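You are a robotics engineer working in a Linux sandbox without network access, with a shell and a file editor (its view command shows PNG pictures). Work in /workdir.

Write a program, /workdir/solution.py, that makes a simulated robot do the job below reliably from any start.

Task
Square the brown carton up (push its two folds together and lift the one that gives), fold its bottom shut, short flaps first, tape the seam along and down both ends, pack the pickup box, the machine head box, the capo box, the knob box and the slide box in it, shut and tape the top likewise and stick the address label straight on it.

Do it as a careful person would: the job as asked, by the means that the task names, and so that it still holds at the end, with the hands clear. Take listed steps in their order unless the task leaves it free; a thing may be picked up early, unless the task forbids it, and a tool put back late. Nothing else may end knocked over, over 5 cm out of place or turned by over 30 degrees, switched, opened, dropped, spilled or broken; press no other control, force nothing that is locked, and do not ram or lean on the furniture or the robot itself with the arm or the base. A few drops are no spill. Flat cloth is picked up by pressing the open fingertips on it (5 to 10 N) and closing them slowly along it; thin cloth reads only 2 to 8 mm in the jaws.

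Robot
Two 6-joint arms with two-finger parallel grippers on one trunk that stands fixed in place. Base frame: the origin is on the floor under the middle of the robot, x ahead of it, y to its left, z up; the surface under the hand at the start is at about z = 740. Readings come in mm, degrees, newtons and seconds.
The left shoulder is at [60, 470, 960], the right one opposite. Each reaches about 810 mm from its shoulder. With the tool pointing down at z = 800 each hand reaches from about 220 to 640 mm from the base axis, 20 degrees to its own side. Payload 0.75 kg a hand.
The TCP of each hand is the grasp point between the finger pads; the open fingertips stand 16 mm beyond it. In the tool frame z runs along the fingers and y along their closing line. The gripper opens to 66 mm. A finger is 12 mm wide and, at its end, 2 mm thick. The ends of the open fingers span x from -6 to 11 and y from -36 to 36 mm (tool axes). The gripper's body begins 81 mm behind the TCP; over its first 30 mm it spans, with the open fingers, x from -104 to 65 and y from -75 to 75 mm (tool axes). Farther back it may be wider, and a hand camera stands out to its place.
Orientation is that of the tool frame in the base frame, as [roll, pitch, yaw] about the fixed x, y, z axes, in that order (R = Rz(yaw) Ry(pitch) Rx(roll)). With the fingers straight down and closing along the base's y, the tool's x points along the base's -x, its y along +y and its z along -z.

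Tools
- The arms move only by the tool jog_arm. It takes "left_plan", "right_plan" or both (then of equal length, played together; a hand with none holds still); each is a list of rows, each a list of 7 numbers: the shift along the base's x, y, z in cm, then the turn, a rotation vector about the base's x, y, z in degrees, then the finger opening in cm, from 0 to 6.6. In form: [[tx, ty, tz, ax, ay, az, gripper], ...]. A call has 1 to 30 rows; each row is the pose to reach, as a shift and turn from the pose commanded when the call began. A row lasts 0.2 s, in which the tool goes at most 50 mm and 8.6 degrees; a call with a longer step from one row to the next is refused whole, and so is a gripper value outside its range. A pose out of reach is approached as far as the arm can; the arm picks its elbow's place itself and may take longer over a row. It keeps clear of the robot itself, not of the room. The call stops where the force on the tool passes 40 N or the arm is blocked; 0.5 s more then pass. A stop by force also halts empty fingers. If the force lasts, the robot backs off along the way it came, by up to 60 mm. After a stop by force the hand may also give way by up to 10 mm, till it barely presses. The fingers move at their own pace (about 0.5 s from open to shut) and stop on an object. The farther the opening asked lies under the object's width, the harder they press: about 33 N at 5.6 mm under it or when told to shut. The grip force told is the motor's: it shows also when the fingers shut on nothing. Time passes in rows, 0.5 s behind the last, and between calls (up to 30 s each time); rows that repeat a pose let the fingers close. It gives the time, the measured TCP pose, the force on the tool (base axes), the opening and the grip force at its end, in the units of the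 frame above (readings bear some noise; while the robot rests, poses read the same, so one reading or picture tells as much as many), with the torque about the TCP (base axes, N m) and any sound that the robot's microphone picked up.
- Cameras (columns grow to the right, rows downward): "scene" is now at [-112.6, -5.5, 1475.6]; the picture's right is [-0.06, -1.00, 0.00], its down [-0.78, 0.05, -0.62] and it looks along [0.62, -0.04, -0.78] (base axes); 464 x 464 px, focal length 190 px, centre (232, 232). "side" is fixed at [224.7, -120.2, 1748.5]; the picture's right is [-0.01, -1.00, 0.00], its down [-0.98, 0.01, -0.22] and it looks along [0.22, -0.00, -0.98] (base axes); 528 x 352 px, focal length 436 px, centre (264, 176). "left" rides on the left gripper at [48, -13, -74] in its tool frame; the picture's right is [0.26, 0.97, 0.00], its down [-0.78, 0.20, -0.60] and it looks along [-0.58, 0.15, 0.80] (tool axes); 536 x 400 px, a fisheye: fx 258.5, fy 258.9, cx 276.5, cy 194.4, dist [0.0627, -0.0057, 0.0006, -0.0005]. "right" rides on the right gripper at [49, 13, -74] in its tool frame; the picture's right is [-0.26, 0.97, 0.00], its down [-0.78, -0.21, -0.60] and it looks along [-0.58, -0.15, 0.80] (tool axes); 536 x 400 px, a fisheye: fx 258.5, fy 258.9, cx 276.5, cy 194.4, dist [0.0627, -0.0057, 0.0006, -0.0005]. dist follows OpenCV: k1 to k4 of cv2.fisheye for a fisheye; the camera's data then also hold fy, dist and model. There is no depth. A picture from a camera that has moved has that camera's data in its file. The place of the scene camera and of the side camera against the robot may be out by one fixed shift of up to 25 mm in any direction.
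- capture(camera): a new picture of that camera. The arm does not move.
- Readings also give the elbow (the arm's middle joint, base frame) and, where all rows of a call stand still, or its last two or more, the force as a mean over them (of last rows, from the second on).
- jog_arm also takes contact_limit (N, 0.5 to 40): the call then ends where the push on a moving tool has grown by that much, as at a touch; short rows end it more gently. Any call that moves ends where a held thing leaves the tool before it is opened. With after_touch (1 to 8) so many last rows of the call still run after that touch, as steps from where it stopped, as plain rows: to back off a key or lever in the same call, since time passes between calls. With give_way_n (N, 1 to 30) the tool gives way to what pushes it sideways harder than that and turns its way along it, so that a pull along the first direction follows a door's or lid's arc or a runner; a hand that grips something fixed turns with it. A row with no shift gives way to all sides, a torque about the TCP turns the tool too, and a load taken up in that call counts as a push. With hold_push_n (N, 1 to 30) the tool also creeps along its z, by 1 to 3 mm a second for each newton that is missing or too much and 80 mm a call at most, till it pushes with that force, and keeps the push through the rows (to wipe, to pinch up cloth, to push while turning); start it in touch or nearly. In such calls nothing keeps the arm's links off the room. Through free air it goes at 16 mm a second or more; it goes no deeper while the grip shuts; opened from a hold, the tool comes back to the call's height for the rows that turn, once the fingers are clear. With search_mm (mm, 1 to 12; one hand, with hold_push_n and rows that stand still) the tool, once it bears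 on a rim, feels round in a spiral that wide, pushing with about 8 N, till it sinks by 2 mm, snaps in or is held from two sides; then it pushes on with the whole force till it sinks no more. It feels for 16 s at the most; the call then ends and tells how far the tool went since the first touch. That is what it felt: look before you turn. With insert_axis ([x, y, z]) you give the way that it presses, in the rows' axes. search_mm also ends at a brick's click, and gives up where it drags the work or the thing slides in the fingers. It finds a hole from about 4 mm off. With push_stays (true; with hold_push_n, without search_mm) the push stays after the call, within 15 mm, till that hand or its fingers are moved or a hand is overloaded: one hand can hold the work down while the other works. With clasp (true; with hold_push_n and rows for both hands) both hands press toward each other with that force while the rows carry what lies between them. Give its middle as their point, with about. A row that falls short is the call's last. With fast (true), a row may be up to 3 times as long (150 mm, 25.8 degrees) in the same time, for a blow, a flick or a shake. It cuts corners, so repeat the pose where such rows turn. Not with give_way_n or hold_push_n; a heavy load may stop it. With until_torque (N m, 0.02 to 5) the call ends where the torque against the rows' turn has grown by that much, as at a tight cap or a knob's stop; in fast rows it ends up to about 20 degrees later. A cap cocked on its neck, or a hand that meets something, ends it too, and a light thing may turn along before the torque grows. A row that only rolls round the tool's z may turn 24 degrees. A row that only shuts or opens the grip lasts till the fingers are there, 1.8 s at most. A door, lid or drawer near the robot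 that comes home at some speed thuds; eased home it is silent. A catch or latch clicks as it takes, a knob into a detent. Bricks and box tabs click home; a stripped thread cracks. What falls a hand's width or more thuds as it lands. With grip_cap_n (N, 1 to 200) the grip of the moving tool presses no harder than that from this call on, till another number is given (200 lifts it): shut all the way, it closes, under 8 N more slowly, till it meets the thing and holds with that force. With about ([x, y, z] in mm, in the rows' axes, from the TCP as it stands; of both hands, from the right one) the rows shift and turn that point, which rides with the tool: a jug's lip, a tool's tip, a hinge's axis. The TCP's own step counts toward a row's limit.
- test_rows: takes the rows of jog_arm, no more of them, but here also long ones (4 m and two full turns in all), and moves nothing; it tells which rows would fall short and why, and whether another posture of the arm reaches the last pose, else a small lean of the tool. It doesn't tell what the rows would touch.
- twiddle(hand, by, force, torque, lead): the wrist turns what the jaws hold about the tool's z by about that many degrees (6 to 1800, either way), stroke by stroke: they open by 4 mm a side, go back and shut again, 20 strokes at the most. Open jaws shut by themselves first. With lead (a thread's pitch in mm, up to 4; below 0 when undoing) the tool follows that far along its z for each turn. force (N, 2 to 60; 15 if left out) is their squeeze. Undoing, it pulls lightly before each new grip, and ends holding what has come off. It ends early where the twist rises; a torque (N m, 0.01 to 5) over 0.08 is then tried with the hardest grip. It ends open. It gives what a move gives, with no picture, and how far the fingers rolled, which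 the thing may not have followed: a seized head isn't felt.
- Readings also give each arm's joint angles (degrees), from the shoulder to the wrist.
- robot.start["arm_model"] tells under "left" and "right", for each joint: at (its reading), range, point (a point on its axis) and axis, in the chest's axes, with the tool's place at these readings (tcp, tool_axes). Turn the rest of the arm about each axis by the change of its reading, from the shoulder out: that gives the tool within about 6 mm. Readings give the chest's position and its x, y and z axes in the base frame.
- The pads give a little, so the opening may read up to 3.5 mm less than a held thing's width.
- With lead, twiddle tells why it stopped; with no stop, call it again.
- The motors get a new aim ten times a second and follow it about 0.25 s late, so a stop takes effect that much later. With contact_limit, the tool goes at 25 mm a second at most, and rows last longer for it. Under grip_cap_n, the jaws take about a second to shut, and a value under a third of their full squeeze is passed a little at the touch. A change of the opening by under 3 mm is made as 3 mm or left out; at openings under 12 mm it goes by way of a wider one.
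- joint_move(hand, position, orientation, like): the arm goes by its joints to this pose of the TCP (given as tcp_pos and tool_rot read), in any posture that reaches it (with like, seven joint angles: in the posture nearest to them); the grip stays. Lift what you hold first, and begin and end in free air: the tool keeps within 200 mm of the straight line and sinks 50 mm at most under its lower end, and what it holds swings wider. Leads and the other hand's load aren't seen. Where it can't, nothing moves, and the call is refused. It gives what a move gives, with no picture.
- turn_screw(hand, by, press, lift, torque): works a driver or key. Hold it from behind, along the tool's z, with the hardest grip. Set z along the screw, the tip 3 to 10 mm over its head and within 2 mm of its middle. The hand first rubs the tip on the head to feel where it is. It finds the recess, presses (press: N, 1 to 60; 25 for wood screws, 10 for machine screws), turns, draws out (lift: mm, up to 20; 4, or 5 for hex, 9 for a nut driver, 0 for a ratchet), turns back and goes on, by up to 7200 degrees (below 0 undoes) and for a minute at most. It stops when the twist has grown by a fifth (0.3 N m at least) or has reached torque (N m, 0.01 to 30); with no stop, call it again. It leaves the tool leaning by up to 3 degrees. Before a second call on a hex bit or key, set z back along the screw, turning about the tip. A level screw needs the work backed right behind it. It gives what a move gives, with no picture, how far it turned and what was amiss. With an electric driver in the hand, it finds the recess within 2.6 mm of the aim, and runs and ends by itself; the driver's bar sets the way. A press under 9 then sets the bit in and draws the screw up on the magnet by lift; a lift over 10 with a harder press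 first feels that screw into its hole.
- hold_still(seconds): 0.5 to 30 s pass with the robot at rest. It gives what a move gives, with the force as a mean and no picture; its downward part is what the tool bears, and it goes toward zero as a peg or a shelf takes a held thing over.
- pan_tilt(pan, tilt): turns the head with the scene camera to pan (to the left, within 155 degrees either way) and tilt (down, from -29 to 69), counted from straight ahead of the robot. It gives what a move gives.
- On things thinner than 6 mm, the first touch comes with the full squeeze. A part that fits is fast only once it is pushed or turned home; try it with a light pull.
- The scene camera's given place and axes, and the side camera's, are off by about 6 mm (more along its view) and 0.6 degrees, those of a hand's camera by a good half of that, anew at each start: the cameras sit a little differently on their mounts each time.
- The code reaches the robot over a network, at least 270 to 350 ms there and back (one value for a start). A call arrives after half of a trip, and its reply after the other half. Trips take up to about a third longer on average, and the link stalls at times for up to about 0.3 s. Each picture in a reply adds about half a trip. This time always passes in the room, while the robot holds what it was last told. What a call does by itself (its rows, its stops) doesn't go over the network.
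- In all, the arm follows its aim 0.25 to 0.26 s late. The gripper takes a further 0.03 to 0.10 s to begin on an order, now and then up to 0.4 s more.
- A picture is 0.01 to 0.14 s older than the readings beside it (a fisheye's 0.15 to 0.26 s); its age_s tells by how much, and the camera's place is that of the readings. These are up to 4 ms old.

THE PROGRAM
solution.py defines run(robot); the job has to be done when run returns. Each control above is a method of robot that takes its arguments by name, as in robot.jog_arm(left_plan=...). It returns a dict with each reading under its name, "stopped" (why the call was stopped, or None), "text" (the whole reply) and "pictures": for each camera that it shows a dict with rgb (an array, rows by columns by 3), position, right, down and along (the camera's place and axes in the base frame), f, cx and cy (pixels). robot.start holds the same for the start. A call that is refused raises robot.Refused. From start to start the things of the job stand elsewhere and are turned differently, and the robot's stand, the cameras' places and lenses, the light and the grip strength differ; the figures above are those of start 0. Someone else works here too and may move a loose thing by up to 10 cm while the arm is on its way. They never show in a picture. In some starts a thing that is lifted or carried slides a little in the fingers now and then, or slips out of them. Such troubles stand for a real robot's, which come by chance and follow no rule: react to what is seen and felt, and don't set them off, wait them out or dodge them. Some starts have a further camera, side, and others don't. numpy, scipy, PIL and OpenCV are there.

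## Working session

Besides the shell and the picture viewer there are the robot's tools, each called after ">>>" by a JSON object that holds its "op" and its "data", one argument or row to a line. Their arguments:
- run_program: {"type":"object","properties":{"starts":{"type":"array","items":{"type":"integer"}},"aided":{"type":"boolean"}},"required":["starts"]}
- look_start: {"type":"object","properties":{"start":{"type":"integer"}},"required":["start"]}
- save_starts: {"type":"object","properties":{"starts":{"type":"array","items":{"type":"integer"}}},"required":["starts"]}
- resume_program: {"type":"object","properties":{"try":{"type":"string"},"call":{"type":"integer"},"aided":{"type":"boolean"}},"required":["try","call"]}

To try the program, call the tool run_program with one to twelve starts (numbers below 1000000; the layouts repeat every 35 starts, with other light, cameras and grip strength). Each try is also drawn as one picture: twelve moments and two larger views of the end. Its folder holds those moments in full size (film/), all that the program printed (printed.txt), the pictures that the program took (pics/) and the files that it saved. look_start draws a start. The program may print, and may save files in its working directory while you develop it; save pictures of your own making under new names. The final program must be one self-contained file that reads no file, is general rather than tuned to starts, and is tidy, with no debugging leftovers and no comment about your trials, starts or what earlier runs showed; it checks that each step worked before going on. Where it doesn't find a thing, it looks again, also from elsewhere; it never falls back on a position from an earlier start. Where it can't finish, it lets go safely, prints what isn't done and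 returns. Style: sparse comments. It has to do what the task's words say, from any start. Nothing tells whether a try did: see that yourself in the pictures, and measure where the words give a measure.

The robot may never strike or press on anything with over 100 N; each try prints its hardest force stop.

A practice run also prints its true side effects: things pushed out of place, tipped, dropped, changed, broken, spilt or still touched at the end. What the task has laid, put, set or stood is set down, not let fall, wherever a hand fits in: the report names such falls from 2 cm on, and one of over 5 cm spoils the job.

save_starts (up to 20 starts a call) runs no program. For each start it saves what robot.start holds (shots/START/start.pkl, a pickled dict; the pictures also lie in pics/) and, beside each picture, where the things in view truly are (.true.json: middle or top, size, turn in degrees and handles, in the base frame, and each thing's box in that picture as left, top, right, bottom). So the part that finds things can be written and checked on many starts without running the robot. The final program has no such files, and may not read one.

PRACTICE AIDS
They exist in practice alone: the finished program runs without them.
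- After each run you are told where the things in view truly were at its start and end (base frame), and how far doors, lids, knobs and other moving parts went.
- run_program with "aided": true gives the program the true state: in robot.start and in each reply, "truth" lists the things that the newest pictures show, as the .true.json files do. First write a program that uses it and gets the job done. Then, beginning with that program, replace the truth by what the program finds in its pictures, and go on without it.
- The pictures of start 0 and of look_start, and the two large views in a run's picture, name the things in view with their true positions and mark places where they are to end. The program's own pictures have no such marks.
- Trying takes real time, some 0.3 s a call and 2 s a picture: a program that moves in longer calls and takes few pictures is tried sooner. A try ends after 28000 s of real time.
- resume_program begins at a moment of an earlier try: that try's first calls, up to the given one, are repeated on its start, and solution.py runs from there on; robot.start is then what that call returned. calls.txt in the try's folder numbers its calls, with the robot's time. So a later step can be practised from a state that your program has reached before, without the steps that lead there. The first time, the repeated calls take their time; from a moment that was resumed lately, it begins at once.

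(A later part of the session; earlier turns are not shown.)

```bash
cd /workdir; cat dev/x2.py dev/x3.py; cut -c1-230 runs/081_start22/log.txt; echo; grep -nE "^tape|TAPE|steady|span" runs/075_start22/log.txt | cut -c1-200 | head -40
```

```text
def true_gun(job):
    T=Counted.T; t=T.get('red tape gun'); c=T.get('brown carton inside')
    if not t or not c or 'handles' not in t: return ''
    F=place(*c['top'][:2],job.carton.frame.p[2],c['yaw']).inv()
    a,h=F@V(*t['centre']),F@V(*t['handles'][0]); d=a-h
    tilt=np.degrees(np.arctan2(-d[0],-d[2]))+10.66
    g=gun_at(0,0,tilt); r=a+g.R@ROLLER
    return f"TRUE tilt {tilt:.1f} roller {r} side {np.degrees(np.arcsin(d[1]/94.6)):.1f} {t.get('tilt')}"
def run(robot):
    robot=Counted(robot); job=restore(robot); rig=job.rig; right=job.right
    rig.move({job.left: job.left.aim-EZ*MORE},step=5); note(job,"steady",job.left)
    for key in KEYS:
        try: rig.move({right: [job.carton.frame@gun_at(*k)@job.hold for k in (key if isinstance(key,list) else [key])]},step=STEP,swing=STEP/2)
        except Mishap as m: log('MISHAP',key,m)
        note(job,f'{key}',right,roller=True)
        job.eyes.see("side"); log("     ",right.width,right.moment,true_gun(job))
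    rig.move({job.left: job.left.aim+EZ*78},step=10); job.eyes.stand_back(job.left)
    job.eyes.seam_taped()
MORE=14; STEP=6; KEYS=[(-122, 3, -60), (-132, 3, -67), [(-122, 0, -67), (-112, -4, -67)],(-110, -18, -67),(-107, -36, -67),(-150, -40, -62), (-180,0,-30), (-190, 85, 0)]
steady #415 l e[ 4.7 -0.8 32.8] F[-7.6  0.3 18.3] w0  | C[316, -229, 871] yaw-51 tilt90 bbf=90.2 btf=0.7 fbf=90.2 lbf=89.9 lw=87.6 rbf=89.9 
(-122, 3, -60) #416 r e[-0.   0.1  6.8] F[ 7.9 -3.9 -2.3] w22 roller[-121.1    1.9   11.1] 12rip  | C[316, -229, 871] yaw-51 tilt90 bbf=90.2 btf=0.6 fbf=90.2 lbf=89.9 lw=87.6 rbf=89.9 
      21.8 [-0.3 -0.1  0.1] TRUE tilt -61.6 roller [-117.4    1.3   13. ] side 0.6 91
(-132, 3, -67) #418 r e[-2.5 -1.4 -0. ] F[ 7.9 -5.7 -4.7] w22 roller[-136.6   -0.3   -0.2] 12rip  | C[316, -229, 871] yaw-51 tilt90 bbf=90.2 btf=0.5 fbf=90.2 lbf=89.9 lw=87.6 rbf=89.9 
      21.8 [0.3 0.3 0.1] TRUE tilt -65.4 roller [-134.9   -2.    -2.2] side -1.0 91
[(-122, 0, -67), (-112, -4, -67)] #420 r e[-7.5 -3.7 -1.8] F[-12.4   6.   -4. ] w23 roller[-123.8   -1.9  -12.4] 13rip  | C[316, -229, 871] yaw-51 tilt90 bbf=90.2 btf=0.4 fbf=90.2 lbf=89.9 lw=87.6 rbf=89.9 
      22.9 [ 0.6  0.4 -0.1] TRUE tilt -58.5 roller [-132.6   -1.8  -29.3] side 2.2 90
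(-110, -18, -67) #422 r e[-7.8 -3.7  2. ] F[-7.6  0.4 -1.7] w23 roller[-122.8   -0.   -23.6] 14rip  | C[317, -230, 871] yaw-50 tilt90 bbf=90.2 btf=0.4 fbf=90.2 lbf=89.9 lw=87.6 rbf=89.9 
      22.9 [ 0.6  0.4 -0.1] TRUE tilt -57.9 roller [-133.7    2.2  -41.2] side 1.3 91
(-107, -36, -67) #424 r e[-10.5  -3.6  -1.9] F[-7.3  0.8 -1.7] w23 roller[-122.2   -0.1  -45.2] 14rip  | C[317, -230, 871] yaw-50 tilt90 bbf=90.2 btf=0.5 fbf=90.2 lbf=90 lw=87.6 rbf=90 
      22.9 [ 0.8  0.6 -0.1] TRUE tilt -58.5 roller [-132.6    2.2  -61.3] side 1.3 91
(-150, -40, -62) #426 r e[-2.1 -2.5 -2.6] F[ 8.2 -5.8 -5.1] w23 roller[-154.1   -2.7  -45.3] 14rip  | C[317, -230, 871] yaw-50 tilt90 bbf=90.3 btf=0.5 fbf=90.2 lbf=90 lw=87.6 rbf=90 
      22.8 [0.3 0.1 0.1] TRUE tilt -54.5 roller [-167.2    3.4  -61.6] side 1.1 89
(-180, 0, -30) #428 r e[-2.3 -1.2 -2.3] F[-4.1  3.4 -4.2] w23 roller[-184.7   -1.7   -3.2] 14rip  | C[317, -230, 871] yaw-50 tilt90 bbf=90.3 btf=0.5 fbf=90.1 lbf=90 lw=87.6 rbf=90 
      22.8 [ 0.1  0.1 -0.1] TRUE tilt -22.9 roller [-203.6    3.4   -8.3] side 0.2 90
(-190, 85, 0) #430 r e[-1.7  0.7  2.4] F[-1.5  3.5 -3.6] w23 roller[-193.     1.8   87.6] 14rip snap | C[317, -230, 871] yaw-50 tilt90 bbf=90.3 btf=0.5 fbf=90.1 lbf=90 lw=87.6 rbf=90 
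      22.8 [-0.1  0.1 -0. ] TRUE tilt 6.4 roller [-211.6    6.4   94.5] side 1.2 92
begin aim left 1.3 [0] 20 [ 31.8  -1.8 100.5  40.4  62.6 -65.4]
    alt 2.293 0.32 0.07
    alt 0.0 0.32 0.32
  see carton #437 48/101 [470.9  52.1 922. ] 5 S skew 72(87.6) flaps [ 92.  27. -46. 114.]([89.9, 89.9, 90.1, 90.2]) err[119.  -19.3] 109.4

225:span #387 l e[ 6.4 -3.1 31.8] F[ 4.7 -1.  16.5] w66  | C[319, -231, 871] yaw-51 tilt90 bbf=90 fbf=90 lbf=89.7 lw=87.6 rbf=89.7 
227:tape #396 r e[13.2 -4.9 -2.6] F[ 7.9  0.5 -7.5] w23 roller[119.7  -5.6 -40.8] 1rip  | C[319, -231, 871] yaw-51 tilt90 bbf=90.2 fbf=90.2 lbf=89.9 lw=87.6 rbf=89.9 
228:tape #397 r e[13.4 -4.3 -3.2] F[ 8.   0.  -8.4] w23 roller[119.2  -5.  -12.1] 2rip  | C[319, -231, 871] yaw-51 tilt90 bbf=90.2 fbf=90.2 lbf=89.9 lw=87.6 rbf=89.9 
229:tape #398 r e[ 2.1 -0.8  0.4] F[-1.8 -4.5 -6.4] w23 roller[120.1  -0.8   3.5] 2rip  | C[319, -231, 871] yaw-51 tilt90 bbf=90.2 fbf=90.2 lbf=89.9 lw=87.6 rbf=89.9 
230:tape #399 r e[ 0.7 -0.7 -0.4] F[-3.9 -4.2 -7.1] w22 roller[124.7  -0.5  13.6] 2rip  | C[319, -231, 871] yaw-51 tilt90 bbf=90.2 fbf=90.2 lbf=89.9 lw=87.6 rbf=89.9 
231:tape #400 r e[ 0.3 -0.8 -1.7] F[-0.  -0.6 -7.2] w22 roller[121.3  -2.6  20.3] 2rip  | C[319, -231, 871] yaw-51 tilt90 bbf=90.2 fbf=90.2 lbf=89.9 lw=87.6 rbf=89.9 
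232:tape #401 r e[ 0.9 -0.  -1.8] F[ 3.9  5.4 -1.3] w22 roller[112.8  -0.9  18.8] 2rip  | C[319, -231, 871] yaw-51 tilt90 bbf=90.2 fbf=90.2 lbf=89.9 lw=87.6 rbf=89.9 
233:tape #402 r e[-1.8 -0.3  7.8] F[4.2 3.9 2.6] w22 roller[103.3   3.3  11.3] 3rip  | C[319, -231, 871] yaw-51 tilt90 bbf=90.3 fbf=90.3 lbf=90 lw=87.6 rbf=90 
234:tape #403 r e[ 0.1 -1.2  6.9] F[2.7 4.7 2.9] w22 roller[30.7  3.1 10.5] 5rip  | C[319, -231, 871] yaw-51 tilt90 bbf=90.3 fbf=90.3 lbf=90 lw=87.6 rbf=90 
238:steady #411 l e[ 2.9  0.  19.2] F[-2.   0.1 14.2] w0  | C[319, -231, 871] yaw-51 tilt90 bbf=90.2 btf=1.2 fbf=90.2 lbf=89.9 lw=87.6 rbf=89.9 
239:tape #413 r e[ 2.7 -0.7 10. ] F[ 2.4 -3.4  2. ] w22 roller[-37.3   3.5  13. ] 8rip  | C[319, -231, 871] yaw-51 tilt90 bbf=90.2 btf=1.1 fbf=90.2 lbf=89.9 lw=87.6 rbf=89.9 
240:tape #414 r e[3.4 0.6 7.7] F[ 4.9 -3.3 -0.3] w22 roller[-94.5   2.8  11.9] 11rip  | C[319, -231, 871] yaw-51 tilt90 bbf=90.3 btf=1.1 fbf=90.3 lbf=90 lw=87.6 rbf=90 
241:tape #415 r e[2.2 2.1 6.5] F[ 6.1 -4.6 -0.9] w22 roller[-117.3    3.8   11.7] 12rip  | C[319, -231, 871] yaw-51 tilt90 bbf=90.3 btf=1 fbf=90.3 lbf=90 lw=87.6 rbf=90 
242:tape #416 r e[-0.8  1.  -0.1] F[ 2.  -1.3 -4.5] w22 roller[-139.9    0.7    2.9] 12rip  | C[319, -231, 871] yaw-51 tilt90 bbf=90.3 btf=1 fbf=90.3 lbf=90 lw=87.6 rbf=90 
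243:tape #417 r e[-0.9  0.6 -4.3] F[-2.3  1.2 -2.9] w22 roller[-139.6   -0.3   -8.9] 12rip  | C[319, -231, 871] yaw-51 tilt90 bbf=90.3 btf=1 fbf=90.3 lbf=90 lw=87.6 rbf=90 
244:tape #418 r e[-4.2 -2.5 -1.8] F[-9.5  5.9 -2.5] w22 roller[-127.    -2.1  -18.2] 12rip  | C[319, -231, 871] yaw-51 tilt90 bbf=90.3 btf=1 fbf=90.2 lbf=90 lw=87.6 rbf=90 
245:tape #419 r e[-4.9 -2.1 -1.4] F[-8.9  4.7 -4. ] w22 roller[-122.    -1.7  -36. ] 12rip  | C[319, -231, 871] yaw-51 tilt90 bbf=90.2 btf=1 fbf=90.2 lbf=90 lw=87.6 rbf=90 
246:tape #420 r e[-5.2 -2.  -1.4] F[-7.5  1.6 -0.8] w23 roller[-119.7   -1.9  -60.6] 12rip  | C[319, -232, 871] yaw-51 tilt90 bbf=90.2 btf=1 fbf=90.2 lbf=89.9 lw=87.6 rbf=89.9 
247:tape #421 r e[-0.7 -1.  -2.3] F[ 6.2 -4.1 -5.4] w23 roller[-153.    -2.2  -59.4] 12rip  | C[319, -232, 871] yaw-51 tilt90 bbf=90.2 btf=1 fbf=90.2 lbf=89.9 lw=87.6 rbf=89.9 
248:tape #422 r e[-0.6  1.1 -1.2] F[-2.   0.9 -5.9] w23 roller[-181.8    0.7   -1.7] 12rip  | C[319, -232, 871] yaw-51 tilt90 bbf=90.2 btf=1 fbf=90.2 lbf=89.9 lw=87.6 rbf=89.9 
249:tape #423 r e[-0.1 -0.1 -0. ] F[-1.3  1.2 -5.9] w22 roller[-190.3   -0.9   85. ] 12rip snap | C[319, -232, 871] yaw-51 tilt90 bbf=90.2 btf=1 fbf=90.2 lbf=89.9 lw=87.6 rbf=89.9 
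255:TAPE [1.0, 1.0, 1.0, 1.0, 1.0, 1.0, 0.0] [90.  86.2 88.  85.2]
518:span #911 l e[ 8.9 -0.2 32.1] F[-1.8  0.4 15.3] w66  | C[438, -134, 792] yaw-54 tilt90 btf=90 fbf=90 ftf=90 lbf=89.7 ltf=89.7 lw=87.6 rtf=89.7 
520:tape #919 r e[11.6 -1.3  2.2] F[ 7.6  1.1 -8.3] w24 roller[117.6  -0.4 -35.9] 2rip snap | C[438, -134, 792] yaw-54 tilt90 btf=90 ftf=90 ltf=89.7 lw=87.6 rtf=89.7 
521:tape #920 r e[11.9 -0.9  2.1] F[ 8.   0.3 -7.6] w24 roller[117.5  -0.4  -6.8] 3rip snap | C[438, -134, 792] yaw-54 tilt90 btf=90 ftf=90 ltf=89.7 lw=87.6 rtf=89.7 
522:tape #921 r e[ 2.1 -0.5  2. ] F[-3.  -4.5 -5. ] w23 roller[120.5  -1.    5. ] 3rip snap | C[438, -134, 792] yaw-54 tilt90 btf=90 ftf=90 ltf=89.7 lw=87.6 rtf=89.7 
523:tape #922 r e[ 0.1 -0.4  1.8] F[-2.8 -4.1 -5.9] w22 roller[124.9   0.2  15.4] 3rip snap | C[438, -134, 792] yaw-54 tilt90 btf=90 ftf=90 ltf=89.7 lw=87.6 rtf=89.7 
524:tape #923 r e[-0.   0.5  1.2] F[ 0.2  0.3 -7.8] w22 roller[120.5   0.7  23.4] 3rip snap | C[438, -134, 792] yaw-54 tilt90 btf=90 ftf=90 ltf=89.8 lw=87.6 rtf=89.8 
525:tape #924 r e[ 0.2  0.7 -0.3] F[ 3.5  4.6 -2.7] w22 roller[110.4   1.2  21. ] 3rip snap | C[438, -134, 792] yaw-54 tilt90 btf=90 ftf=90 ltf=89.8 lw=87.6 rtf=89.8 
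526:tape #925 r e[-1.1  2.7  5.4] F[3.4 2.4 4. ] w22 roller[101.3   6.9  10.2] 4rip snap | C[438, -134, 792] yaw-54 tilt90 btf=90.2 ftf=90.2 ltf=89.9 lw=87.6 rtf=89.9 
527:tape #926 r e[0.6 1.  6.4] F[3.  4.8 0.3] w22 roller[31.2  4.5 10. ] 6rip snap | C[438, -134, 792] yaw-54 tilt90 btf=90.3 ftf=90.3 ltf=90 lw=87.6 rtf=90 
533:steady #935 l e[ 3.7 -0.1 19.4] F[-8.3 -0.8 13.3] w0  | C[438, -134, 792] yaw-54 tilt90 btf=90.1 ftf=90.1 ltf=89.8 lw=87.6 rtf=89.8 
534:tape #937 r e[ 0.4  2.3 10.1] F[ 2.8 -3.5  1.6] w22 roller[-41.4   7.2  13.1] 10rip snap | C[438, -134, 792] yaw-54 tilt90 btf=90.2 ftf=90.1 ltf=89.9 lw=87.6 rtf=89.9 
535:tape #938 r e[1.5 2.7 8.5] F[ 4.6 -2.5 -0.4] w22 roller[-97.6   5.6  12. ] 12rip snap | C[438, -134, 792] yaw-54 tilt90 btf=90.1 ftf=90.2 ltf=89.9 lw=87.6 rtf=89.9 
536:tape #939 r e[0.1 0.9 8.4] F[ 5.1 -2.7 -0.5] w22 roller[-122.3    3.6   11.1] 13rip snap | C[438, -134, 792] yaw-54 tilt90 btf=90.1 ftf=90.2 ltf=89.9 lw=87.6 rtf=89.9 
537:tape #940 r e[-1.4  1.  -0.1] F[ 7.  -5.3 -5.1] w22 roller[-142.5    0.8    1. ] 13rip snap | C[438, -134, 792] yaw-54 tilt90 btf=90.1 ftf=90.2 ltf=89.9 lw=87.6 rtf=89.9 
538:tape #941 r e[-1.2  0.1 -1. ] F[-1.1  1.  -2.6] w22 roller[-141.9    0.3   -7.5] 13rip snap | C[438, -134, 792] yaw-54 tilt90 btf=90.1 ftf=90.2 ltf=89.9 lw=87.6 rtf=89.9 
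539:tape #942 r e[-4.4 -1.1 -0.4] F[-9.8  4.4 -4. ] w22 roller[-126.9   -0.9  -16.6] 13rip snap | C[438, -134, 792] yaw-54 tilt90 btf=90.1 ftf=90.2 ltf=89.9 lw=87.6 rtf=89.9 
540:tape #943 r e[-4.6 -1.6 -0.8] F[-7.6  3.6 -4.2] w22 roller[-122.2   -1.   -35.8] 13rip snap | C[438, -134, 792] yaw-54 tilt90 btf=90.1 ftf=90.1 ltf=89.9 lw=87.6 rtf=89.9 
541:tape #944 r e[-6.2 -1.3 -1.2] F[-4.8  0.2 -1.8] w22 roller[-121.4   -1.2  -61. ] 13rip snap | C[438, -134, 792] yaw-54 tilt90 btf=90.1 ftf=90.1 ltf=89.9 lw=87.6 rtf=89.9 
```

```bash
cd /workdir; cut -c1-210 runs/075_start26/log.txt | grep -vE "^  see (pickup|machine|capo|knob|slide)" | tail -90
```

```text
begin set_stop right 0.7 [0] 6 [-50.9  10.6 130.9  37.   81.2 -61.9]
  see carton #359 160/7 [ 359.2 -254.   740. ] -104 L skew 27(27.2) flaps [-0.  0.  0.  0.]([0.0, 0.0, None, None]) err[-3.5 -1.4] 0.5
felt #364 l e[-0.9  3.   5.1] F[-6.5 -7.4  6.3] w0  | C[363, -252, 742] yaw-104 tilt0 lbf=0 ltf=0 lw=27.2 rbf=0 rtf=0 
stop #365 l e[1.5 2.4 6.1] F[-5.7 -4.1  4.9] w0  | C[364, -257, 742] yaw-104 tilt0 fbf=0.1 lbf=0 ltf=0 lw=26.1 rbf=0 rtf=0 
STOP stopped in row 11 (right hand): the force on the tool passed its limit at 44 N (the readings are from after the stop); the commanded pose is now the measured one []
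MISHAP stopped in row 11 (right hand): the force on the tool passed its limit at 44 N (the readings are from after the stop); the commanded pose is now the measured one
STOP stopped in row 4 (right hand): the held thing left the tool; the commanded pose is now the measured one []
begin aim left 1.1 [0] 20 [ 32.   -0.7  99.4  37.5  63.9 -64.8]
begin aim right 1.4 [0] 20 [ -21.4   -9.1   99.9   28.7  101.4 -104.9]
  see carton #378 199/10 [ 377.9 -189.2  740. ] -104 L skew 32(None) flaps [-0.  0.  0.  0.]([0.0, -0.0, None, 0.0]) err[-3.8 -2.6] -0.4
in the way [] []
begin set_stop left 38.8 [9] 10 [51.6 46.8 68.4 22.5 38.4 47.6]
begin set_stop right 0.8 [0] 6 [-38.1   3.3 138.8  46.5  74.9 -56.5]
  see carton #386 186/4 [ 377.8 -188.3  740. ] -104 L skew 31(31.8) flaps [-0.  0. -0.  0.]([0.0, -0.0, None, None]) err[-3.9 -1.6] 0.1
felt #391 l e[0.  3.  5.2] F[-4.3 -5.2  3.6] w0  | C[382, -187, 742] yaw-104 tilt0 lbf=0 ltf=0 lw=31.8 rbf=-0 rtf=-0 
stop #392 l e[ 1.5  3.5 10.6] F[-5.4 -5.9  8. ] w0  | C[382, -194, 742] yaw-105 tilt0 lbf=0 ltf=0 lw=28.9 rbf=-0 rtf=-0 
cradled #394 l e[-3.4  6.7  3.4] F[-10.1  -4.1   5.9] w0 r e[-2.4  6.7 17. ] F[16.1 -6.  31.7] w48  | C[386, -195, 742] yaw-105 tilt0 lbf=0 ltf=0 lw=91.5 rbf=-0 rtf=-0 
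begin crease left 1.4 [4] 9 [ 61.5  19.6 123.1   7.6 -27.5  -3.7]
  see carton #403 142/13 [ 381.4 -195.5  740. ] -106 L skew 93(93.6) flaps [ 1. -1. -3. -0.]([0.0, -0.0, 0.1, 0.0]) err[-4.1 -1.1] -0.5
begin crease left 0.2 [1] 9 [ 59.7  22.3 122.4   0.5 -33.2   1.2]
creased #406 l e[ 4.7 -7.7 -3.8] F[ -5.7 -10.    1.8] w0 r e[-4.1  9.8 16.9] F[ 4.2  2.5 22.2] w47  | C[400, -199, 742] yaw-112 tilt0 bbf=-1.3 btf=0 fbf=0.1 lbf=84 lw=92.3 rbf=-0 rtf=-0 
STOP stopped in row 4 (right hand): the held thing left the tool; the commanded pose is now the measured one []
begin aim left 1.6 [0] 20 [ 32.   -0.7  99.4  37.5  63.9 -64.8]
begin aim right 1.3 [0] 20 [ -21.4   -9.1   99.9   28.7  101.4 -104.9]
    alt -0.0 0.87 0.87
    alt -0.0 0.88 0.87
  see carton #417 182/26 [ 397.3 -198.4  740. ] -113 L skew 82(82.3) flaps [ 49.   1.  -6. -10.]([41.4, -0.0, None, -1.3])
in the way [] []
begin set_stop left inf None 10 None
WHY feeder-30 feeder-32 follow3/10 far
MISHAP the left arm can't work at [459. -53. 769.]
    alt -0.001 0.89 0.88
    alt -0.001 0.89 0.88
  see carton #421 186/23 [ 397.4 -198.4  740. ] -113 L skew 82(82.3) flaps [47.  1. -6. -9.]([41.4, -0.0, None, -1.3])
in the way [] []
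begin set_stop left inf None 10 None
WHY feeder-30 feeder-32 follow3/10 far
MISHAP the left arm can't work at [460. -53. 769.]
    alt 0.001 0.9 0.9
    alt 0.001 0.9 0.9
  see carton #425 185/20 [ 397.3 -198.4  740. ] -113 L skew 82(82.3) flaps [46.  1. -6. -9.]([41.4, -0.0, None, -1.3])
in the way [] []
begin set_stop left inf None 10 None
WHY feeder-30 feeder-32 follow3/10 far
MISHAP the left arm can't work at [459. -53. 769.]
    alt 0.002 0.88 0.88
    alt 0.002 0.88 0.88
  see carton #429 182/23 [ 397.3 -198.6  740. ] -113 L skew 82(82.3) flaps [45.  1. -6. -9.]([41.4, -0.0, None, -1.3])
in the way [] []
CHECKPOINT 3 429
===== 3 stand it bottom up t 797.1 call 429
    alt -0.001 0.88 0.89
    alt -0.001 0.88 0.89
  see carton #433 183/21 [ 397.1 -198.5  740. ] -113 L skew 82(82.3) flaps [43.  1. -6. -8.]([41.4, -0.0, None, -1.3])
in the way [] []
begin step right 6.8 [11] 16 [ 86.6  41.5  90.1 -60.3 108.1  46.3]
upended #441 r e[ 5.2 11.7 32. ] F[ 0.5  3.1 30.9] w3  | C[446, -281, 859] yaw-55 tilt62 bbf=-20.9 btf=-30.1 fbf=-1.4 lbf=31.7 ltf=44.5 lw=125.7 rbf=-0 
STOP stopped in row 3 (right hand): the force on the tool passed its limit at 40 N (the readings are from after the stop); the commanded pose is now the measured one []
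MISHAP stopped in row 3 (right hand): the force on the tool passed its limit at 40 N (the readings are from after the stop); the commanded pose is now the measured one
begin aim right 1.2 [0] 20 [ -21.4   -9.1   99.9   28.7  101.4 -104.9]
    alt 0.363 0.25 0.35
    alt 0.768 0.51 0.35
  see carton #450 86/81 [ 349.6 -287.   740. ] -152 L skew 91(None) flaps [29.  3.  5. 10.]([32.0, -0.0, -0.9, -7.0]) err[ 5.5 -2. ] -92.2
MISHAP the carton isn't to be seen
begin aim left 0.2 [0] 20 [ 21.    4.6  93.3  42.1  75.7 -79.2]
begin aim right 0.2 [0] 20 [  -8.5   -2.4   92.2   25.6   98.8 -100.3]
    alt 0.46 0.18 0.23
    alt 0.89 0.55 0.23
  see carton #457 91/74 [ 349.9 -287.1  740. ] -152 L skew 91(84.1) flaps [30. -2.  4. 10.]([32.0, -0.0, -0.9, -7.0])
MISHAP the carton isn't to be seen
    alt 0.443 0.2 0.22
    alt 0.412 0.48 0.2
  see carton #461 83/91 [ 350.1 -286.5  740. ] -152 L skew 92(84.1) flaps [ 31.  -2.   5. -19.]([32.0, -0.0, -0.9, -7.0])
MISHAP the carton isn't to be seen
begin aim left 0.6 [0] 20 [ 43.4  -7.8 107.3  29.5  51.9 -45.1]
begin aim right 0.4 [0] 20 [ -34.9  -17.   107.8   30.3  105.2 -109.1]
    alt 0.747 0.48 0.18
    alt 0.339 0.83 0.48
  see carton #467 159/31 [ 339.5 -286.7  740. ] -60 L skew 84(84.1) flaps [43.  1. -6. -8.]([32.0, -0.0, None, -7.0])
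in the way [] []
begin step right inf None 16 None
WHY elbow-40 elbow-41 elbow-42 elbow-44 follow4/27 follow10/27 follow1/28 follow1/27 limits
MISHAP the right arm can't work at [ 447. -138. 1047.]
    alt 0.0 0.83 0.83
    alt 0.0 0.83 0.83
  see carton #475 158/32 [ 339.3 -286.2  740. ] -60 L skew 84(84.1) flaps [43. -1. -5. -8.]([32.0, -0.0, None, -7.0])
in the way [] []
begin step right inf None 16 None
WHY elbow-40 elbow-41 elbow-42 elbow-44 follow4/27 follow10/27 follow1/28 follow1/27 limits
MISHAP the right arm can't work at [ 448. -139. 1047.]
```

```bash
cd /workdir; cut -c1-210 runs/075_start26/log.txt | grep -vE "^  see (pickup|machine|capo|knob|slide)|begin aim|    alt" | head -n -62 | tail -60; cat dev/pic.py
```

```text
down #118 r e[-4.6 -1.3  5.1] F[-0.2 -0.6  1.6] w31  | lbf=0 lw=2 
in the way ['machine head box', 'capo box', 'knob box'] [('machine head box', array([415.1, -19.2, 756. ]), 81), ('capo box', array([ 315.7, -139.4,  753. ]), -1), ('knob box', array([ 465., -167.,  754.]), 81)
relocate machine head box right [415.1 -19.2 756. ] [270. 190. 756.] 90.0
begin pick right 3.3 [0] 1 [  40.5   29.9  103.9 -104.6  -31.4   70.6]
gripped machine head box #139 r e[-1.6  0.2 -0.6] F[ 1.5 -2.1  2.8] w52  | C[410, -330, 742] yaw-90 tilt0 btf=0 fbf=0 ftf=0 lbf=0 ltf=0 lw=2 
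begin set_down right 0.9 [0] 1 [  67.5   46.4   74.8 -129.2  -22.7  110. ]
over #150 r e[-0.8 -0.7 -0.2] F[ 4.  -2.3  0.4] w52  | C[410, -330, 742] yaw-90 tilt0 lbf=0 
down #151 r e[-3.8  0.2  5.6] F[ 5.4 -1.6  3.9] w52  | C[410, -330, 742] yaw-90 tilt0 lbf=0 
in the way ['capo box', 'knob box'] [('capo box', array([ 316. , -140.5,  753. ]), -2), ('knob box', array([ 466. , -167.3,  754. ]), 81)]
relocate capo box right [ 316.  -140.5  753. ] [300.  25. 753.] 0.0
begin pick right 1.6 [0] 1 [ 53.9  22.4 101.3  -3.4  55.1  52.9]
in the way ['capo box', 'knob box'] [('capo box', array([382.8, -84.6, 753. ]), 7), ('knob box', array([ 465. , -166.1,  754. ]), 81)]
relocate capo box right [382.8 -84.6 753. ] [300.  25. 753.] 0.0
begin pick right 0.3 [0] 1 [51.8 36.8 76.  -3.4 66.  42.6]
gripped capo box #196 r e[ 2.  -1.6 -2.9] F[ 3.5 -3.4  3.6] w41  | C[410, -330, 742] yaw-90 tilt0 bbf=0 fbf=0 ftf=0 lbf=0 ltf=0 lw=2 
begin set_down right 0.3 [0] 1 [65.8 48.2 57.7 -3.4 72.9 63.2]
over #205 r e[-1.7  1.4  2.3] F[ 1.  -0.9 -3.6] w41  | C[410, -330, 742] yaw-90 tilt0 fbf=0 ftf=0 lbf=0 ltf=0 lw=2 
down #206 r e[-0.7  1.2  1.8] F[-1.7  0.6  5.7] w41  | C[410, -330, 742] yaw-90 tilt0 fbf=0 ftf=0 lbf=0 ltf=0 lw=2 
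in the way ['capo box', 'knob box'] [('knob box', array([ 465.8, -166.6,  754. ]), 82)]
relocate capo box left [300.9  25.4 753. ] [315. 355. 753.] 59.99999999999999
begin pick left 2.3 [0] 1 [62.1 37.3 74.7 -2.2 67.5 64.5]
gripped capo box #230 l e[-0.8  0.6 -0.8] F[0.7 0.6 9. ] w41  | C[410, -330, 742] yaw-90 tilt0 bbf=0 btf=0 fbf=0 lbf=0 ltf=0 lw=2 
begin set_down left 1.0 [0] 1 [ 25.    3.8 133.7  -2.2  42.   87.3]
over #236 l e[-0.6 -1.3 -0. ] F[0.6 0.5 1.9] w41  | C[410, -330, 742] yaw-90 tilt0 bbf=0 btf=0 
down #237 l e[-0.7 -1.1  1.6] F[-1.2 -1.2 15.3] w41  | C[410, -330, 742] yaw-90 tilt0 bbf=0 btf=0 
in the way ['knob box'] [('knob box', array([ 465.1, -166.7,  754. ]), 80)]
relocate knob box right [ 465.1 -166.7  754. ] [300. 100. 754.] 29.999999999999996
begin pick right 0.9 [0] 1 [ 34.3  31.3  86.9   9.5  51.8 -55.8]
gripped knob box #260 r e[ 2.1  0.2 -3.3] F[0.3 0.7 6.1] w39  | C[410, -330, 742] yaw-90 tilt0 bbf=0 btf=0 fbf=0 lbf=0 ltf=0 lw=2 
begin set_down right 6.4 [0] 1 [ 71.8  57.1  41.3 -13.   69.9  41.5]
over #269 r e[ 0.5  0.2 -0.1] F[-0.7 -0.   0.2] w39  | C[410, -330, 742] yaw-90 tilt0 fbf=0 lbf=0 ltf=0 lw=2 
down #270 r e[-0.  -0.6  2. ] F[ 2.6 -1.5  3.8] w39  | C[410, -330, 742] yaw-90 tilt0 fbf=0 lbf=0 ltf=0 lw=2 
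in the way [] []
  see carton #286 269/1 [ 405.3 -331.3  740. ] -90 L skew 2(2.0) flaps [-0.  0.  0.  0.]([0.0, None, 0.0, 0.0]) err[-3.7 -1.3] -0.3
in the way [] []
begin drag right 2.3 [2] 60 [  7.8   9.9 124.2   4.8  38.9 -48.6]
drag1 #295 r e[-1.1 -1.2  2.9] F[ 1.8 -5.5 16.9] w40  | C[411, -330, 742] yaw-90 tilt0 bbf=0 btf=0 fbf=0 ftf=0 lbf=0 ltf=0 lw=2 
drag2 #296 r e[0.2 5.2 3.4] F[0.7 4.6 4. ] w39  | C[353, -257, 742] yaw-93 tilt0 bbf=0 btf=0 fbf=0.1 ftf=0 lbf=0 ltf=0 lw=2 
  see carton #302 202/9 [ 348.8 -260.   740. ] -93 L skew 2(2.0) flaps [-0.  0.  0.  0.]([None, None, 0.1, 0.0]) err[-4.1 -0.7] 0.2
in the way [] []
begin drag left 13.0 [54] 120 [65.6 51.4 61.4 -4.  24.8  5.3]
begin drag right 4.9 [5] 120 [   9.2   -1.   139.4  -10.8   33.8 -143.6]
drag1 #314 l e[ 6.4  1.6 14.6] F[-4.8 -3.   9.5] w40 r e[-0.2 -1.1  2. ] F[ 1.5 -6.  26.7] w39  | C[354, -259, 742] yaw-92 tilt0 bbf=0 btf=0 fbf=0.1 lbf=0 ltf=0 lw=2 rtf=0 
drag2 #315 l e[ 6.5  0.8 13.7] F[-4.5 -4.2  6.6] w40 r e[-0.5  4.2  3.1] F[3.2 4.9 3.9] w40  | C[361, -252, 742] yaw-104 tilt0 bbf=0 btf=0 fbf=0.1 lbf=0 ltf=0 lw=2 rtf=0 
  see carton #322 212/3 [ 353.3 -252.2  740. ] -103 L skew 2(2.0) flaps [-0.  0.  0.  0.]([None, None, None, 0.0]) err[-4.6 -1.3] 0.1
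in the way [] []
CHECKPOINT 2 322
===== 2 square the carton up t 587.5 call 322
  see carton #326 210/5 [ 353.5 -252.2  740. ] -103 L skew 2(2.0) flaps [-0.  0.  0.  0.]([None, None, None, 0.0]) err[-4.4 -1.3] 0.1
in the way [] []
begin set_stop left 23.1 [8] 10 [  58.    54.3   53.7   14.4   42.6 -117.9]
begin set_stop right 8.4 [1] 3 [ -49.1   18.1  132.6 -145.5  -67.    23.8]
  see carton #334 179/3 [ 353.7 -252.5  740. ] -103 L skew 2(2.0) flaps [-0.  0.  0.  0.]([0.0, 0.0, 0.1, None]) err[-4.1 -1.6] 0.1
felt #336 l e[2.  0.3 5.1] F[-6.3 -6.   5.6] w0  | C[358, -251, 742] yaw-103 tilt0 fbf=0.1 lbf=0 ltf=0 lw=2 rbf=0 rtf=0 
stop #337 l e[1.5 2.8 7.3] F[-7.2 -6.4  6.9] w0  | C[359, -258, 742] yaw-103 tilt0 fbf=0.1 lbf=0 ltf=0 lw=2 rbf=0 rtf=0 
touch #338 l e[-3.2  9.   7.2] F[-8.3 -0.5  9.4] w0 r e[11.6  8.2  6.9] F[16.   1.7 14.5] w66  | C[364, -254, 742] yaw-104 tilt0 fbf=0.1 lbf=0 ltf=0 lw=2 rbf=0 rtf=0 
lifted #340 l e[-14.9  21.5   6.5] F[-11.8   0.3   7.2] w0 r e[3.8 2.2 1.2] F[7.4 2.6 0.9] w66  | C[376, -246, 742] yaw-106 tilt0 fbf=0.1 lbf=0 ltf=0 lw=41.8 rbf=0 rtf=0 
swung #341 l e[-5.8  8.3  3.9] F[-0.6  3.5 -2.8] w0 r e[0.4 0.9 2.7] F[3.2 1.4 1.2] w66  | C[364, -251, 742] yaw-104 tilt0 fbf=0.1 lbf=0 ltf=0 lw=88.1 rbf=0 rtf=0 
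  see carton #351 191/6 [ 358.4 -254.   740. ] -104 L skew 28(27.2) flaps [-0.  0.  0.  0.]([None, 0.0, None, 0.0]) err[-4.3 -1.4] 0.1
in the way [] []
# pic.py run out_scale items(n[:cam])...  -> /workdir/v/a.png ; n = call number of capture
import sys,glob,pickle
from PIL import Image
run=glob.glob('/workdir/runs/'+sys.argv[1]+'*')[0]; f=open(run+'/looks.pkl','rb'); L=[]
while True:
    try: L.append(pickle.load(f)[:2])
    except EOFError: break
P=sorted(glob.glob(run+'/pics/*.png'),key=lambda p:(int(p.split('/')[-1].split('_')[0]),p)); P=[p for p in P if not p.split('/')[-1].startswith('000_')]
if __name__=='__main__':
    if len(P)!=len(L): print('counts',len(P),len(L))
    M=dict(zip([l[0] for l in L][::-1],P[::-1])); ims=[]
    for it in sys.argv[2:]:
        n,*crop=it.split(':'); im=Image.open(M[int(n)]).convert('RGB'); print(M[int(n)].split('/')[-1],end=' ')
        if crop: x,y,s=map(int,crop); im=im.crop((x-s,y-s*3//4,x+s,y+s*3//4))
        ims.append(im.resize((480,int(480*im.size[1]/im.size[0])),Image.LANCZOS))
    c=min(3,len(ims)); h=max(i.size[1] for i in ims); m=Image.new('RGB',(480*c,h*((len(ims)+c-1)//c)))
    for i,im in enumerate(ims): m.paste(im,(i%c*480,i//c*h))
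    m.save('/workdir/v/a.png')
```

```bash
cd /workdir; grep -hE "cradled|creased|^lifted|^swung|^touch" runs/07[0-5]_*/log.txt | cut -c1-200 | tail -60
```

```text
touch #228 l e[-7.4  6.   3.3] F[-14.6  -6.5   9.2] w0 r e[10.   4.5  4.4] F[10.9  3.9 -0.3] w66  | C[437, -73, 742] yaw-89 tilt0 ftf=0 lbf=0 ltf=0 lw=2 rbf=0 rtf=-0 
lifted #230 l e[-11.6  11.2   3.3] F[-18.8  -5.3  12.9] w0 r e[4.6 2.5 4.7] F[ 4.9 -0.2 -1.3] w66  | C[434, -69, 742] yaw-93 tilt0 btf=0.2 lbf=0 ltf=0 lw=44.5 rbf=0 rtf=-0 
swung #231 l e[-7.7  8.9  3.2] F[-4.   3.8  5.9] w0 r e[-0.2  1.6  3.5] F[ 3.9 -3.6  1. ] w66  | C[430, -70, 744] yaw-94 tilt1 btf=0.2 lbf=0 ltf=0 lw=89 rbf=0 rtf=0.2 
cradled #254 l e[-3.8  4.2  2.9] F[-5.5 -1.3  7.3] w0 r e[-2.7  5.  16.3] F[ 5.  -0.5 20.4] w46  | C[434, -72, 743] yaw-92 tilt0 bbf=0 lbf=0 ltf=0 lw=91.4 rbf=0 rtf=0.5 
creased #267 l e[ 2.6 -6.5 -3.7] F[-4.7 -7.5  2.8] w0 r e[-1.1  6.9 16.3] F[ 2.4  0.4 18.3] w46  | C[443, -70, 742] yaw-96 tilt0 bbf=-0.1 btf=0.2 fbf=0.5 lbf=90.4 lw=89.5 rbf=0 rtf=0.5 
touch #239 l e[-4.9  6.6  3.2] F[-15.1  -5.5   8.4] w0 r e[9.4 4.7 5.6] F[9.7 2.5 3.9] w66  | C[415, -123, 742] yaw-89 tilt0 btf=0 lbf=0 ltf=0 lw=2 rbf=0 rtf=-0 
lifted #241 l e[-7.8 10.8  3.4] F[-19.6  -4.2  13.6] w0 r e[6.3 4.1 2.8] F[ 6.   0.7 -0.8] w66  | C[410, -120, 742] yaw-93 tilt0 btf=-0 lbf=0 ltf=0 lw=43.9 rbf=0 rtf=-0 
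swung #242 l e[-1.9  6.1  3.7] F[ 1.2  2.7 -3.2] w0 r e[1.7 2.2 1.6] F[ 1.7 -0.7 -2.2] w66  | C[403, -123, 743] yaw-94 tilt1 btf=-0 lbf=0 ltf=0 lw=89.9 rbf=0 rtf=1.1 
cradled #262 l e[-4.2  6.7  3.1] F[-3.2  1.2  5.5] w0 r e[-2.1  4.6 17. ] F[ 5.  -3.6 20.7] w46  | C[408, -125, 743] yaw-91 tilt0 btf=-0 lbf=0 ltf=0 lw=89.7 rbf=0 rtf=1.1 
creased #275 l e[-4.6 -3.8 -8.5] F[-16.4 -11.4   3.3] w0 r e[ 7.3 14.4 16.1] F[10.7  2.9 21.2] w48  | C[440, -132, 742] yaw-103 tilt0 bbf=4.5 btf=-0 fbf=-0 lbf=60.1 lw=87.2 rbf=0 rtf=1 
touch #232 l e[-2.5  6.4  5.2] F[-23.3  -6.5  10.1] w0 r e[15.7  3.7  6.1] F[16.7  3.   1.4] w66  | C[388, -237, 742] yaw-86 tilt0 btf=0 lbf=0 ltf=0 lw=2 rbf=-0 rtf=-0 
lifted #234 l e[-5.1 11.9  5.1] F[-26.1  -6.1  13.5] w0 r e[11.2  1.9  6.8] F[12.   4.7  4.7] w66  | C[390, -235, 742] yaw-88 tilt0 btf=0 lbf=0 ltf=0 lw=45.2 rbf=-0 rtf=-0 
swung #235 l e[0.1 5.1 5. ] F[ 0.7  2.8 -3.2] w0 r e[5.7 1.6 2.5] F[7.3 5.1 0.6] w66  | C[385, -244, 743] yaw-87 tilt1 btf=0 lbf=0 ltf=0 lw=92.2 rbf=-0 rtf=-0 
touch #210 l e[1.7 5.6 7.2] F[-11.   -4.5  10.2] w0 r e[13.1  5.7  5.5] F[13.1  3.5  1.9] w66  | C[419, -124, 742] yaw-91 tilt0 btf=0 lbf=0 ltf=0 lw=2 rbf=0 rtf=-0 
lifted #212 l e[-5.8 14.2  6.3] F[-10.6  -0.4   7.6] w0 r e[6.5 2.8 3.8] F[5.8 0.4 0.5] w66  | C[425, -118, 742] yaw-92 tilt0 btf=0 lbf=0 ltf=0 lw=43.9 rbf=0 rtf=-0 
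swung #213 l e[-2.2  5.9  4.8] F[ 1.5  3.5 -4.1] w0 r e[ 1.3 -0.2  2.3] F[ 2.6  0.5 -1.7] w66  | C[418, -120, 743] yaw-91 tilt1 btf=0 lbf=0 ltf=0 lw=88.4 rbf=0 rtf=-0 
cradled #239 l e[3.  1.5 3.8] F[-8.2 -6.6  5. ] w0 r e[ 1.9  6.  17.1] F[ 8.8 -4.2 21.3] w46  | C[417, -127, 743] yaw-91 tilt1 btf=0 lbf=0 ltf=0 lw=90.2 rbf=0 rtf=-0 
creased #249 l e[ 0.9 -5.5 -5.9] F[-11.9  -9.5   2.5] w0 r e[ 3.3  9.1 16.4] F[ 7.3  1.7 18.8] w46  | C[435, -123, 742] yaw-98 tilt0 bbf=1.2 btf=0 fbf=0.1 lbf=82.1 lw=87.6 rbf=0 rtf=-0 
touch #289 l e[-1.6  7.9  6.3] F[-10.   -3.5  10.5] w0 r e[11.9  7.6  6.6] F[16.5  1.6  7.9] w66  | C[420, -145, 742] yaw-96 tilt0 btf=0 lbf=0 ltf=0 lw=2 rbf=0 rtf=-0 
lifted #291 l e[-13.5  19.    4.2] F[-14.7  -1.1  11.3] w0 r e[5.3 1.4 1. ] F[8.5 2.  0.2] w66  | C[428, -134, 742] yaw-99 tilt0 btf=0 lbf=0 ltf=0 lw=42.2 rbf=0 rtf=-0 
swung #292 l e[-4.   6.8  4.2] F[ 1.1  3.4 -2.1] w0 r e[0.8 1.4 3. ] F[ 2.  -0.4 -0.1] w66  | C[418, -141, 743] yaw-97 tilt1 btf=0 lbf=0 ltf=0 lw=89.5 rbf=0 rtf=-0 
cradled #316 l e[-0.9  5.2  3.1] F[-5.4 -3.5  3.6] w0 r e[-1.6  5.1 17.2] F[ 8.  -5.6 24. ] w46  | C[418, -144, 742] yaw-97 tilt0 btf=0 lbf=0 ltf=0 lw=91.3 rbf=0 rtf=-0 
creased #332 l e[ 1.1 -5.3 -5.2] F[-9.  -9.8  2.6] w0 r e[-1.   8.5 16.8] F[ 7.1  0.7 26.3] w46  | C[432, -141, 742] yaw-103 tilt0 bbf=-0.2 btf=0 fbf=0.2 lbf=89 lw=89.3 rbf=0 rtf=-0 
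touch #212 l e[2.7 5.4 6.8] F[-8.6 -0.9  8.7] w0 r e[14.1  4.9  5.9] F[14.1  2.9  3. ] w66  | C[414, -129, 742] yaw-89 tilt0 btf=0 lbf=0 ltf=0 lw=2 rbf=0 rtf=-0 
lifted #214 l e[-3.  11.9  4.3] F[-14.1  -0.7  11.7] w0 r e[8.6 2.2 4.9] F[ 7.7 -0.1  0.4] w66  | C[418, -124, 742] yaw-89 tilt0 btf=0 lbf=0 ltf=0 lw=44.3 rbf=-0 rtf=-0 
swung #215 l e[-1.8  6.6  3.9] F[ 1.1  3.3 -3.4] w0 r e[2.3 0.1 2.2] F[2.3 1.5 0.4] w66  | C[412, -123, 743] yaw-90 tilt1 btf=0 lbf=0 ltf=0 lw=88.4 rbf=-0 rtf=-0 
cradled #240 l e[0.7 2.4 3.3] F[-8.8 -6.8  9. ] w0 r e[-3.1  2.4 17. ] F[ 2.4 -3.1 19.4] w46  | C[412, -127, 743] yaw-89 tilt0 btf=0 lbf=0 ltf=0 lw=91.2 rbf=-0 rtf=-0 
creased #255 l e[ 2.  -6.9 -4.9] F[-6.3 -6.2  1.7] w0 r e[ 0.7  6.7 16.3] F[ 2.4  0.2 18.4] w47  | C[434, -124, 742] yaw-99 tilt0 bbf=-1.9 btf=0 fbf=0.3 lbf=76.2 lw=87.6 rbf=-0 rtf=-0 
cradled #281 l e[-0.2  1.6  3.3] F[-9.4 -9.4  9.3] w0 r e[ 2.2  8.  17.2] F[13.7 -6.  25.2] w48  | C[432, -131, 743] yaw-98 tilt1 bbf=-1.2 btf=0 lbf=37.3 ltf=0 lw=89.5 rbf=-0 rtf=-0 
creased #291 l e[ 0.4 -5.2 -5.1] F[-7.9 -9.5  3. ] w0 r e[-0.6  9.3 16.5] F[ 4.9  0.8 21.7] w46  | C[443, -129, 742] yaw-103 tilt0 bbf=-0.6 btf=0 fbf=0 lbf=92.1 lw=89.3 rbf=-0 rtf=-0 
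touch #338 l e[-3.2  9.   7.2] F[-8.3 -0.5  9.4] w0 r e[11.6  8.2  6.9] F[16.   1.7 14.5] w66  | C[364, -254, 742] yaw-104 tilt0 fbf=0.1 lbf=0 ltf=0 lw=2 rbf=0 rtf=0 
lifted #340 l e[-14.9  21.5   6.5] F[-11.8   0.3   7.2] w0 r e[3.8 2.2 1.2] F[7.4 2.6 0.9] w66  | C[376, -246, 742] yaw-106 tilt0 fbf=0.1 lbf=0 ltf=0 lw=41.8 rbf=0 rtf=0 
swung #341 l e[-5.8  8.3  3.9] F[-0.6  3.5 -2.8] w0 r e[0.4 0.9 2.7] F[3.2 1.4 1.2] w66  | C[364, -251, 742] yaw-104 tilt0 fbf=0.1 lbf=0 ltf=0 lw=88.1 rbf=0 rtf=0 
cradled #394 l e[-3.4  6.7  3.4] F[-10.1  -4.1   5.9] w0 r e[-2.4  6.7 17. ] F[16.1 -6.  31.7] w48  | C[386, -195, 742] yaw-105 tilt0 lbf=0 ltf=0 lw=91.5 rbf=-0 rtf=-0 
creased #406 l e[ 4.7 -7.7 -3.8] F[ -5.7 -10.    1.8] w0 r e[-4.1  9.8 16.9] F[ 4.2  2.5 22.2] w47  | C[400, -199, 742] yaw-112 tilt0 bbf=-1.3 btf=0 fbf=0.1 lbf=84 lw=92.3 rbf=-0 rtf=-0 
touch #259 l e[0.  7.5 7.1] F[-9.7 -2.8  8.1] w0 r e[15.1  4.9  6.4] F[14.1  3.5  3.9] w66  | C[416, -207, 742] yaw-91 tilt0 btf=0 lbf=0 ltf=0 lw=2 rbf=-0 rtf=-0 
lifted #261 l e[-6.8 16.9  6.5] F[-12.6  -0.1   7.4] w0 r e[9.3 3.1 4.7] F[9.5 4.9 2.2] w66  | C[423, -201, 742] yaw-92 tilt0 fbf=0.1 lbf=0 ltf=0 lw=44 rbf=-0 rtf=-0 
swung #262 l e[-4.4  8.6  4.3] F[ 1.5  4.1 -2.9] w0 r e[3.9 1.7 2.2] F[5.2 2.9 1.7] w66  | C[416, -202, 742] yaw-91 tilt0 fbf=0.1 lbf=0 ltf=0 lw=88 rbf=-0 rtf=-0 
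cradled #286 l e[1.9 3.4 3.7] F[-8.9 -3.7  6.2] w0 r e[ 5.6  7.4 17.9] F[13.4 -6.2 24.4] w47  | C[418, -211, 742] yaw-91 tilt1 btf=0 lbf=0 ltf=0 lw=89.9 rbf=-0 rtf=-0 
creased #298 l e[  4.6 -10.8  -3.9] F[-6.7 -6.7  2.5] w0 r e[-0.2  8.8 16.9] F[ 2.1  0.9 20.5] w48  | C[430, -211, 742] yaw-96 tilt0 bbf=-1.3 btf=0 fbf=0.1 lbf=84.4 lw=92.3 rbf=-0 rtf=-0 
```

```bash
cd /workdir; ls runs/075_start26 | head -30; ls runs/075_start26/film; sed -n 362,372p runs/075_start26/calls.txt | cut -c1-260; cat dev/rp.py
```

```text
calls.txt
ck_1.pkl
ck_2.pkl
ck_3.pkl
film
film.png
log.txt
looks.pkl
pics
printed.txt
solution.py
00_0s.png
01_81s.png
02_210s.png
03_284s.png
04_411s.png
05_511s.png
06_588s.png
07_713s.png
08_805s.png
09_851s.png
10_869s.png
11_878s.png
362 679.9 s jog_arm
363 681.1 s jog_arm
364 683.0 s jog_arm
365 686.1 s jog_arm
366 693.5 s jog_arm
367 696.7 s jog_arm
368 698.7 s jog_arm
369 700.6 s jog_arm
370 703.3 s jog_arm
371 707.2 s jog_arm
372 708.4 s joint_move
# offline replay helpers
import sys,glob,pickle,json,runpy,base64,os,numpy as np,cv2
from PIL import Image
os.chdir('/tmp/dry')
G=runpy.run_path('/tmp/dry/solution.py')['run'].__globals__; globals().update(G)
class Replay:
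    Refused=Exception
    def __init__(s,name):
        s.run=glob.glob('/workdir/runs/'+name+'*')[0]; f=open(s.run+'/looks.pkl','rb'); L=[]
        while True:
            try: L.append(pickle.load(f))
            except EOFError: break
        P=sorted(glob.glob(s.run+'/pics/*.png'),key=lambda p:(int(p.split('/')[-1].split('_')[0]),p)); P=[p for p in P if '/000_' not in p]
        s.L={l[0]:(*l[1:],p) for l,p in zip(L[::-1],P[::-1])}; s.start={}
    def job(s,ck):
        G['CKPT']=base64.b64encode(open(f'{s.run}/ck_{ck}.pkl','rb').read()); s.J=restore(s); return s.J
    def capture(s,camera):
        c,R,T,p=s.L[s.at]; d=json.load(open(p[:-3]+'json')); d['rgb']=np.array(Image.open(p).convert('RGB'))
        return {'pictures':{c:d}}
    def views(s,*ns):
        out=[]; s.T={}
        for n in ns:
            s.at=n; c,R,T,p=s.L[n]
            if R:
                for a in s.J.rig.arms: a.read(R); a.q=a.q_now
            s.T.update({t['name']:t for t in T or []}); out+=s.J.eyes.see(c)
        return out
    def batch(s,n):
        ns=[n]
        while ns[0]-1 in s.L and s.L[ns[0]-1][0] not in [s.L[k][0] for k in ns]: ns.insert(0,ns[0]-1)
        return s.views(*ns)
PAL=np.array([(60,110,70),(150,110,60),(255,140,0),(220,0,0),(255,255,0),(0,80,255),(0,255,0),(235,235,235),(20,20,20),(120,0,140)],np.uint8)
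def draw(views,shapes=(),at=None,half=110,kinds=True,size=400,both=False):
    rows=[]
    for mode in ((0,1) if both else (int(kinds),)):
      ims=[]
      for v in views:
        im=PAL[v.kind] if mode else np.clip(v.colour*np.array([90,110,85]),0,255).astype(np.uint8)
        c=v.project(at) if at is not None else np.array(im.shape[1::-1])/2; h=half*(v.zoom(at) if at is not None else 1); k=size/2/h
        M=np.array([[k,0,size/2-k*c[0]],[0,k,size/2-k*c[1]]]); im=cv2.warpAffine(im,M,(size,size),flags=cv2.INTER_NEAREST if mode else cv2.INTER_CUBIC)
        for faces,col in zip(shapes,[(0,255,255),(255,0,255),(255,255,255)]):
            p,al=edge_points(faces); px=(v.project(p-al/2)-c)*k+size/2; m=np.zeros((size,size),np.uint8)
            for poly in px.reshape(len(faces),-1,2): cv2.fillPoly(m,[np.round(poly).astype(np.int32)],1)
            cv2.drawContours(im,cv2.findContours(m,cv2.RETR_LIST,cv2.CHAIN_APPROX_NONE)[0],-1,col,1)
        ims.append(im)
      rows.append(np.hstack(ims))
    Image.fromarray(np.vstack(rows)).save('/workdir/v/a.png')
```

```bash
cd /workdir; python3 dev/pic.py 075_start26 356 357 358 359 376 378
```

```text
379_scene.png 380_side.png 381_left.png 382_right.png 400_side.png 402_right.png 
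```

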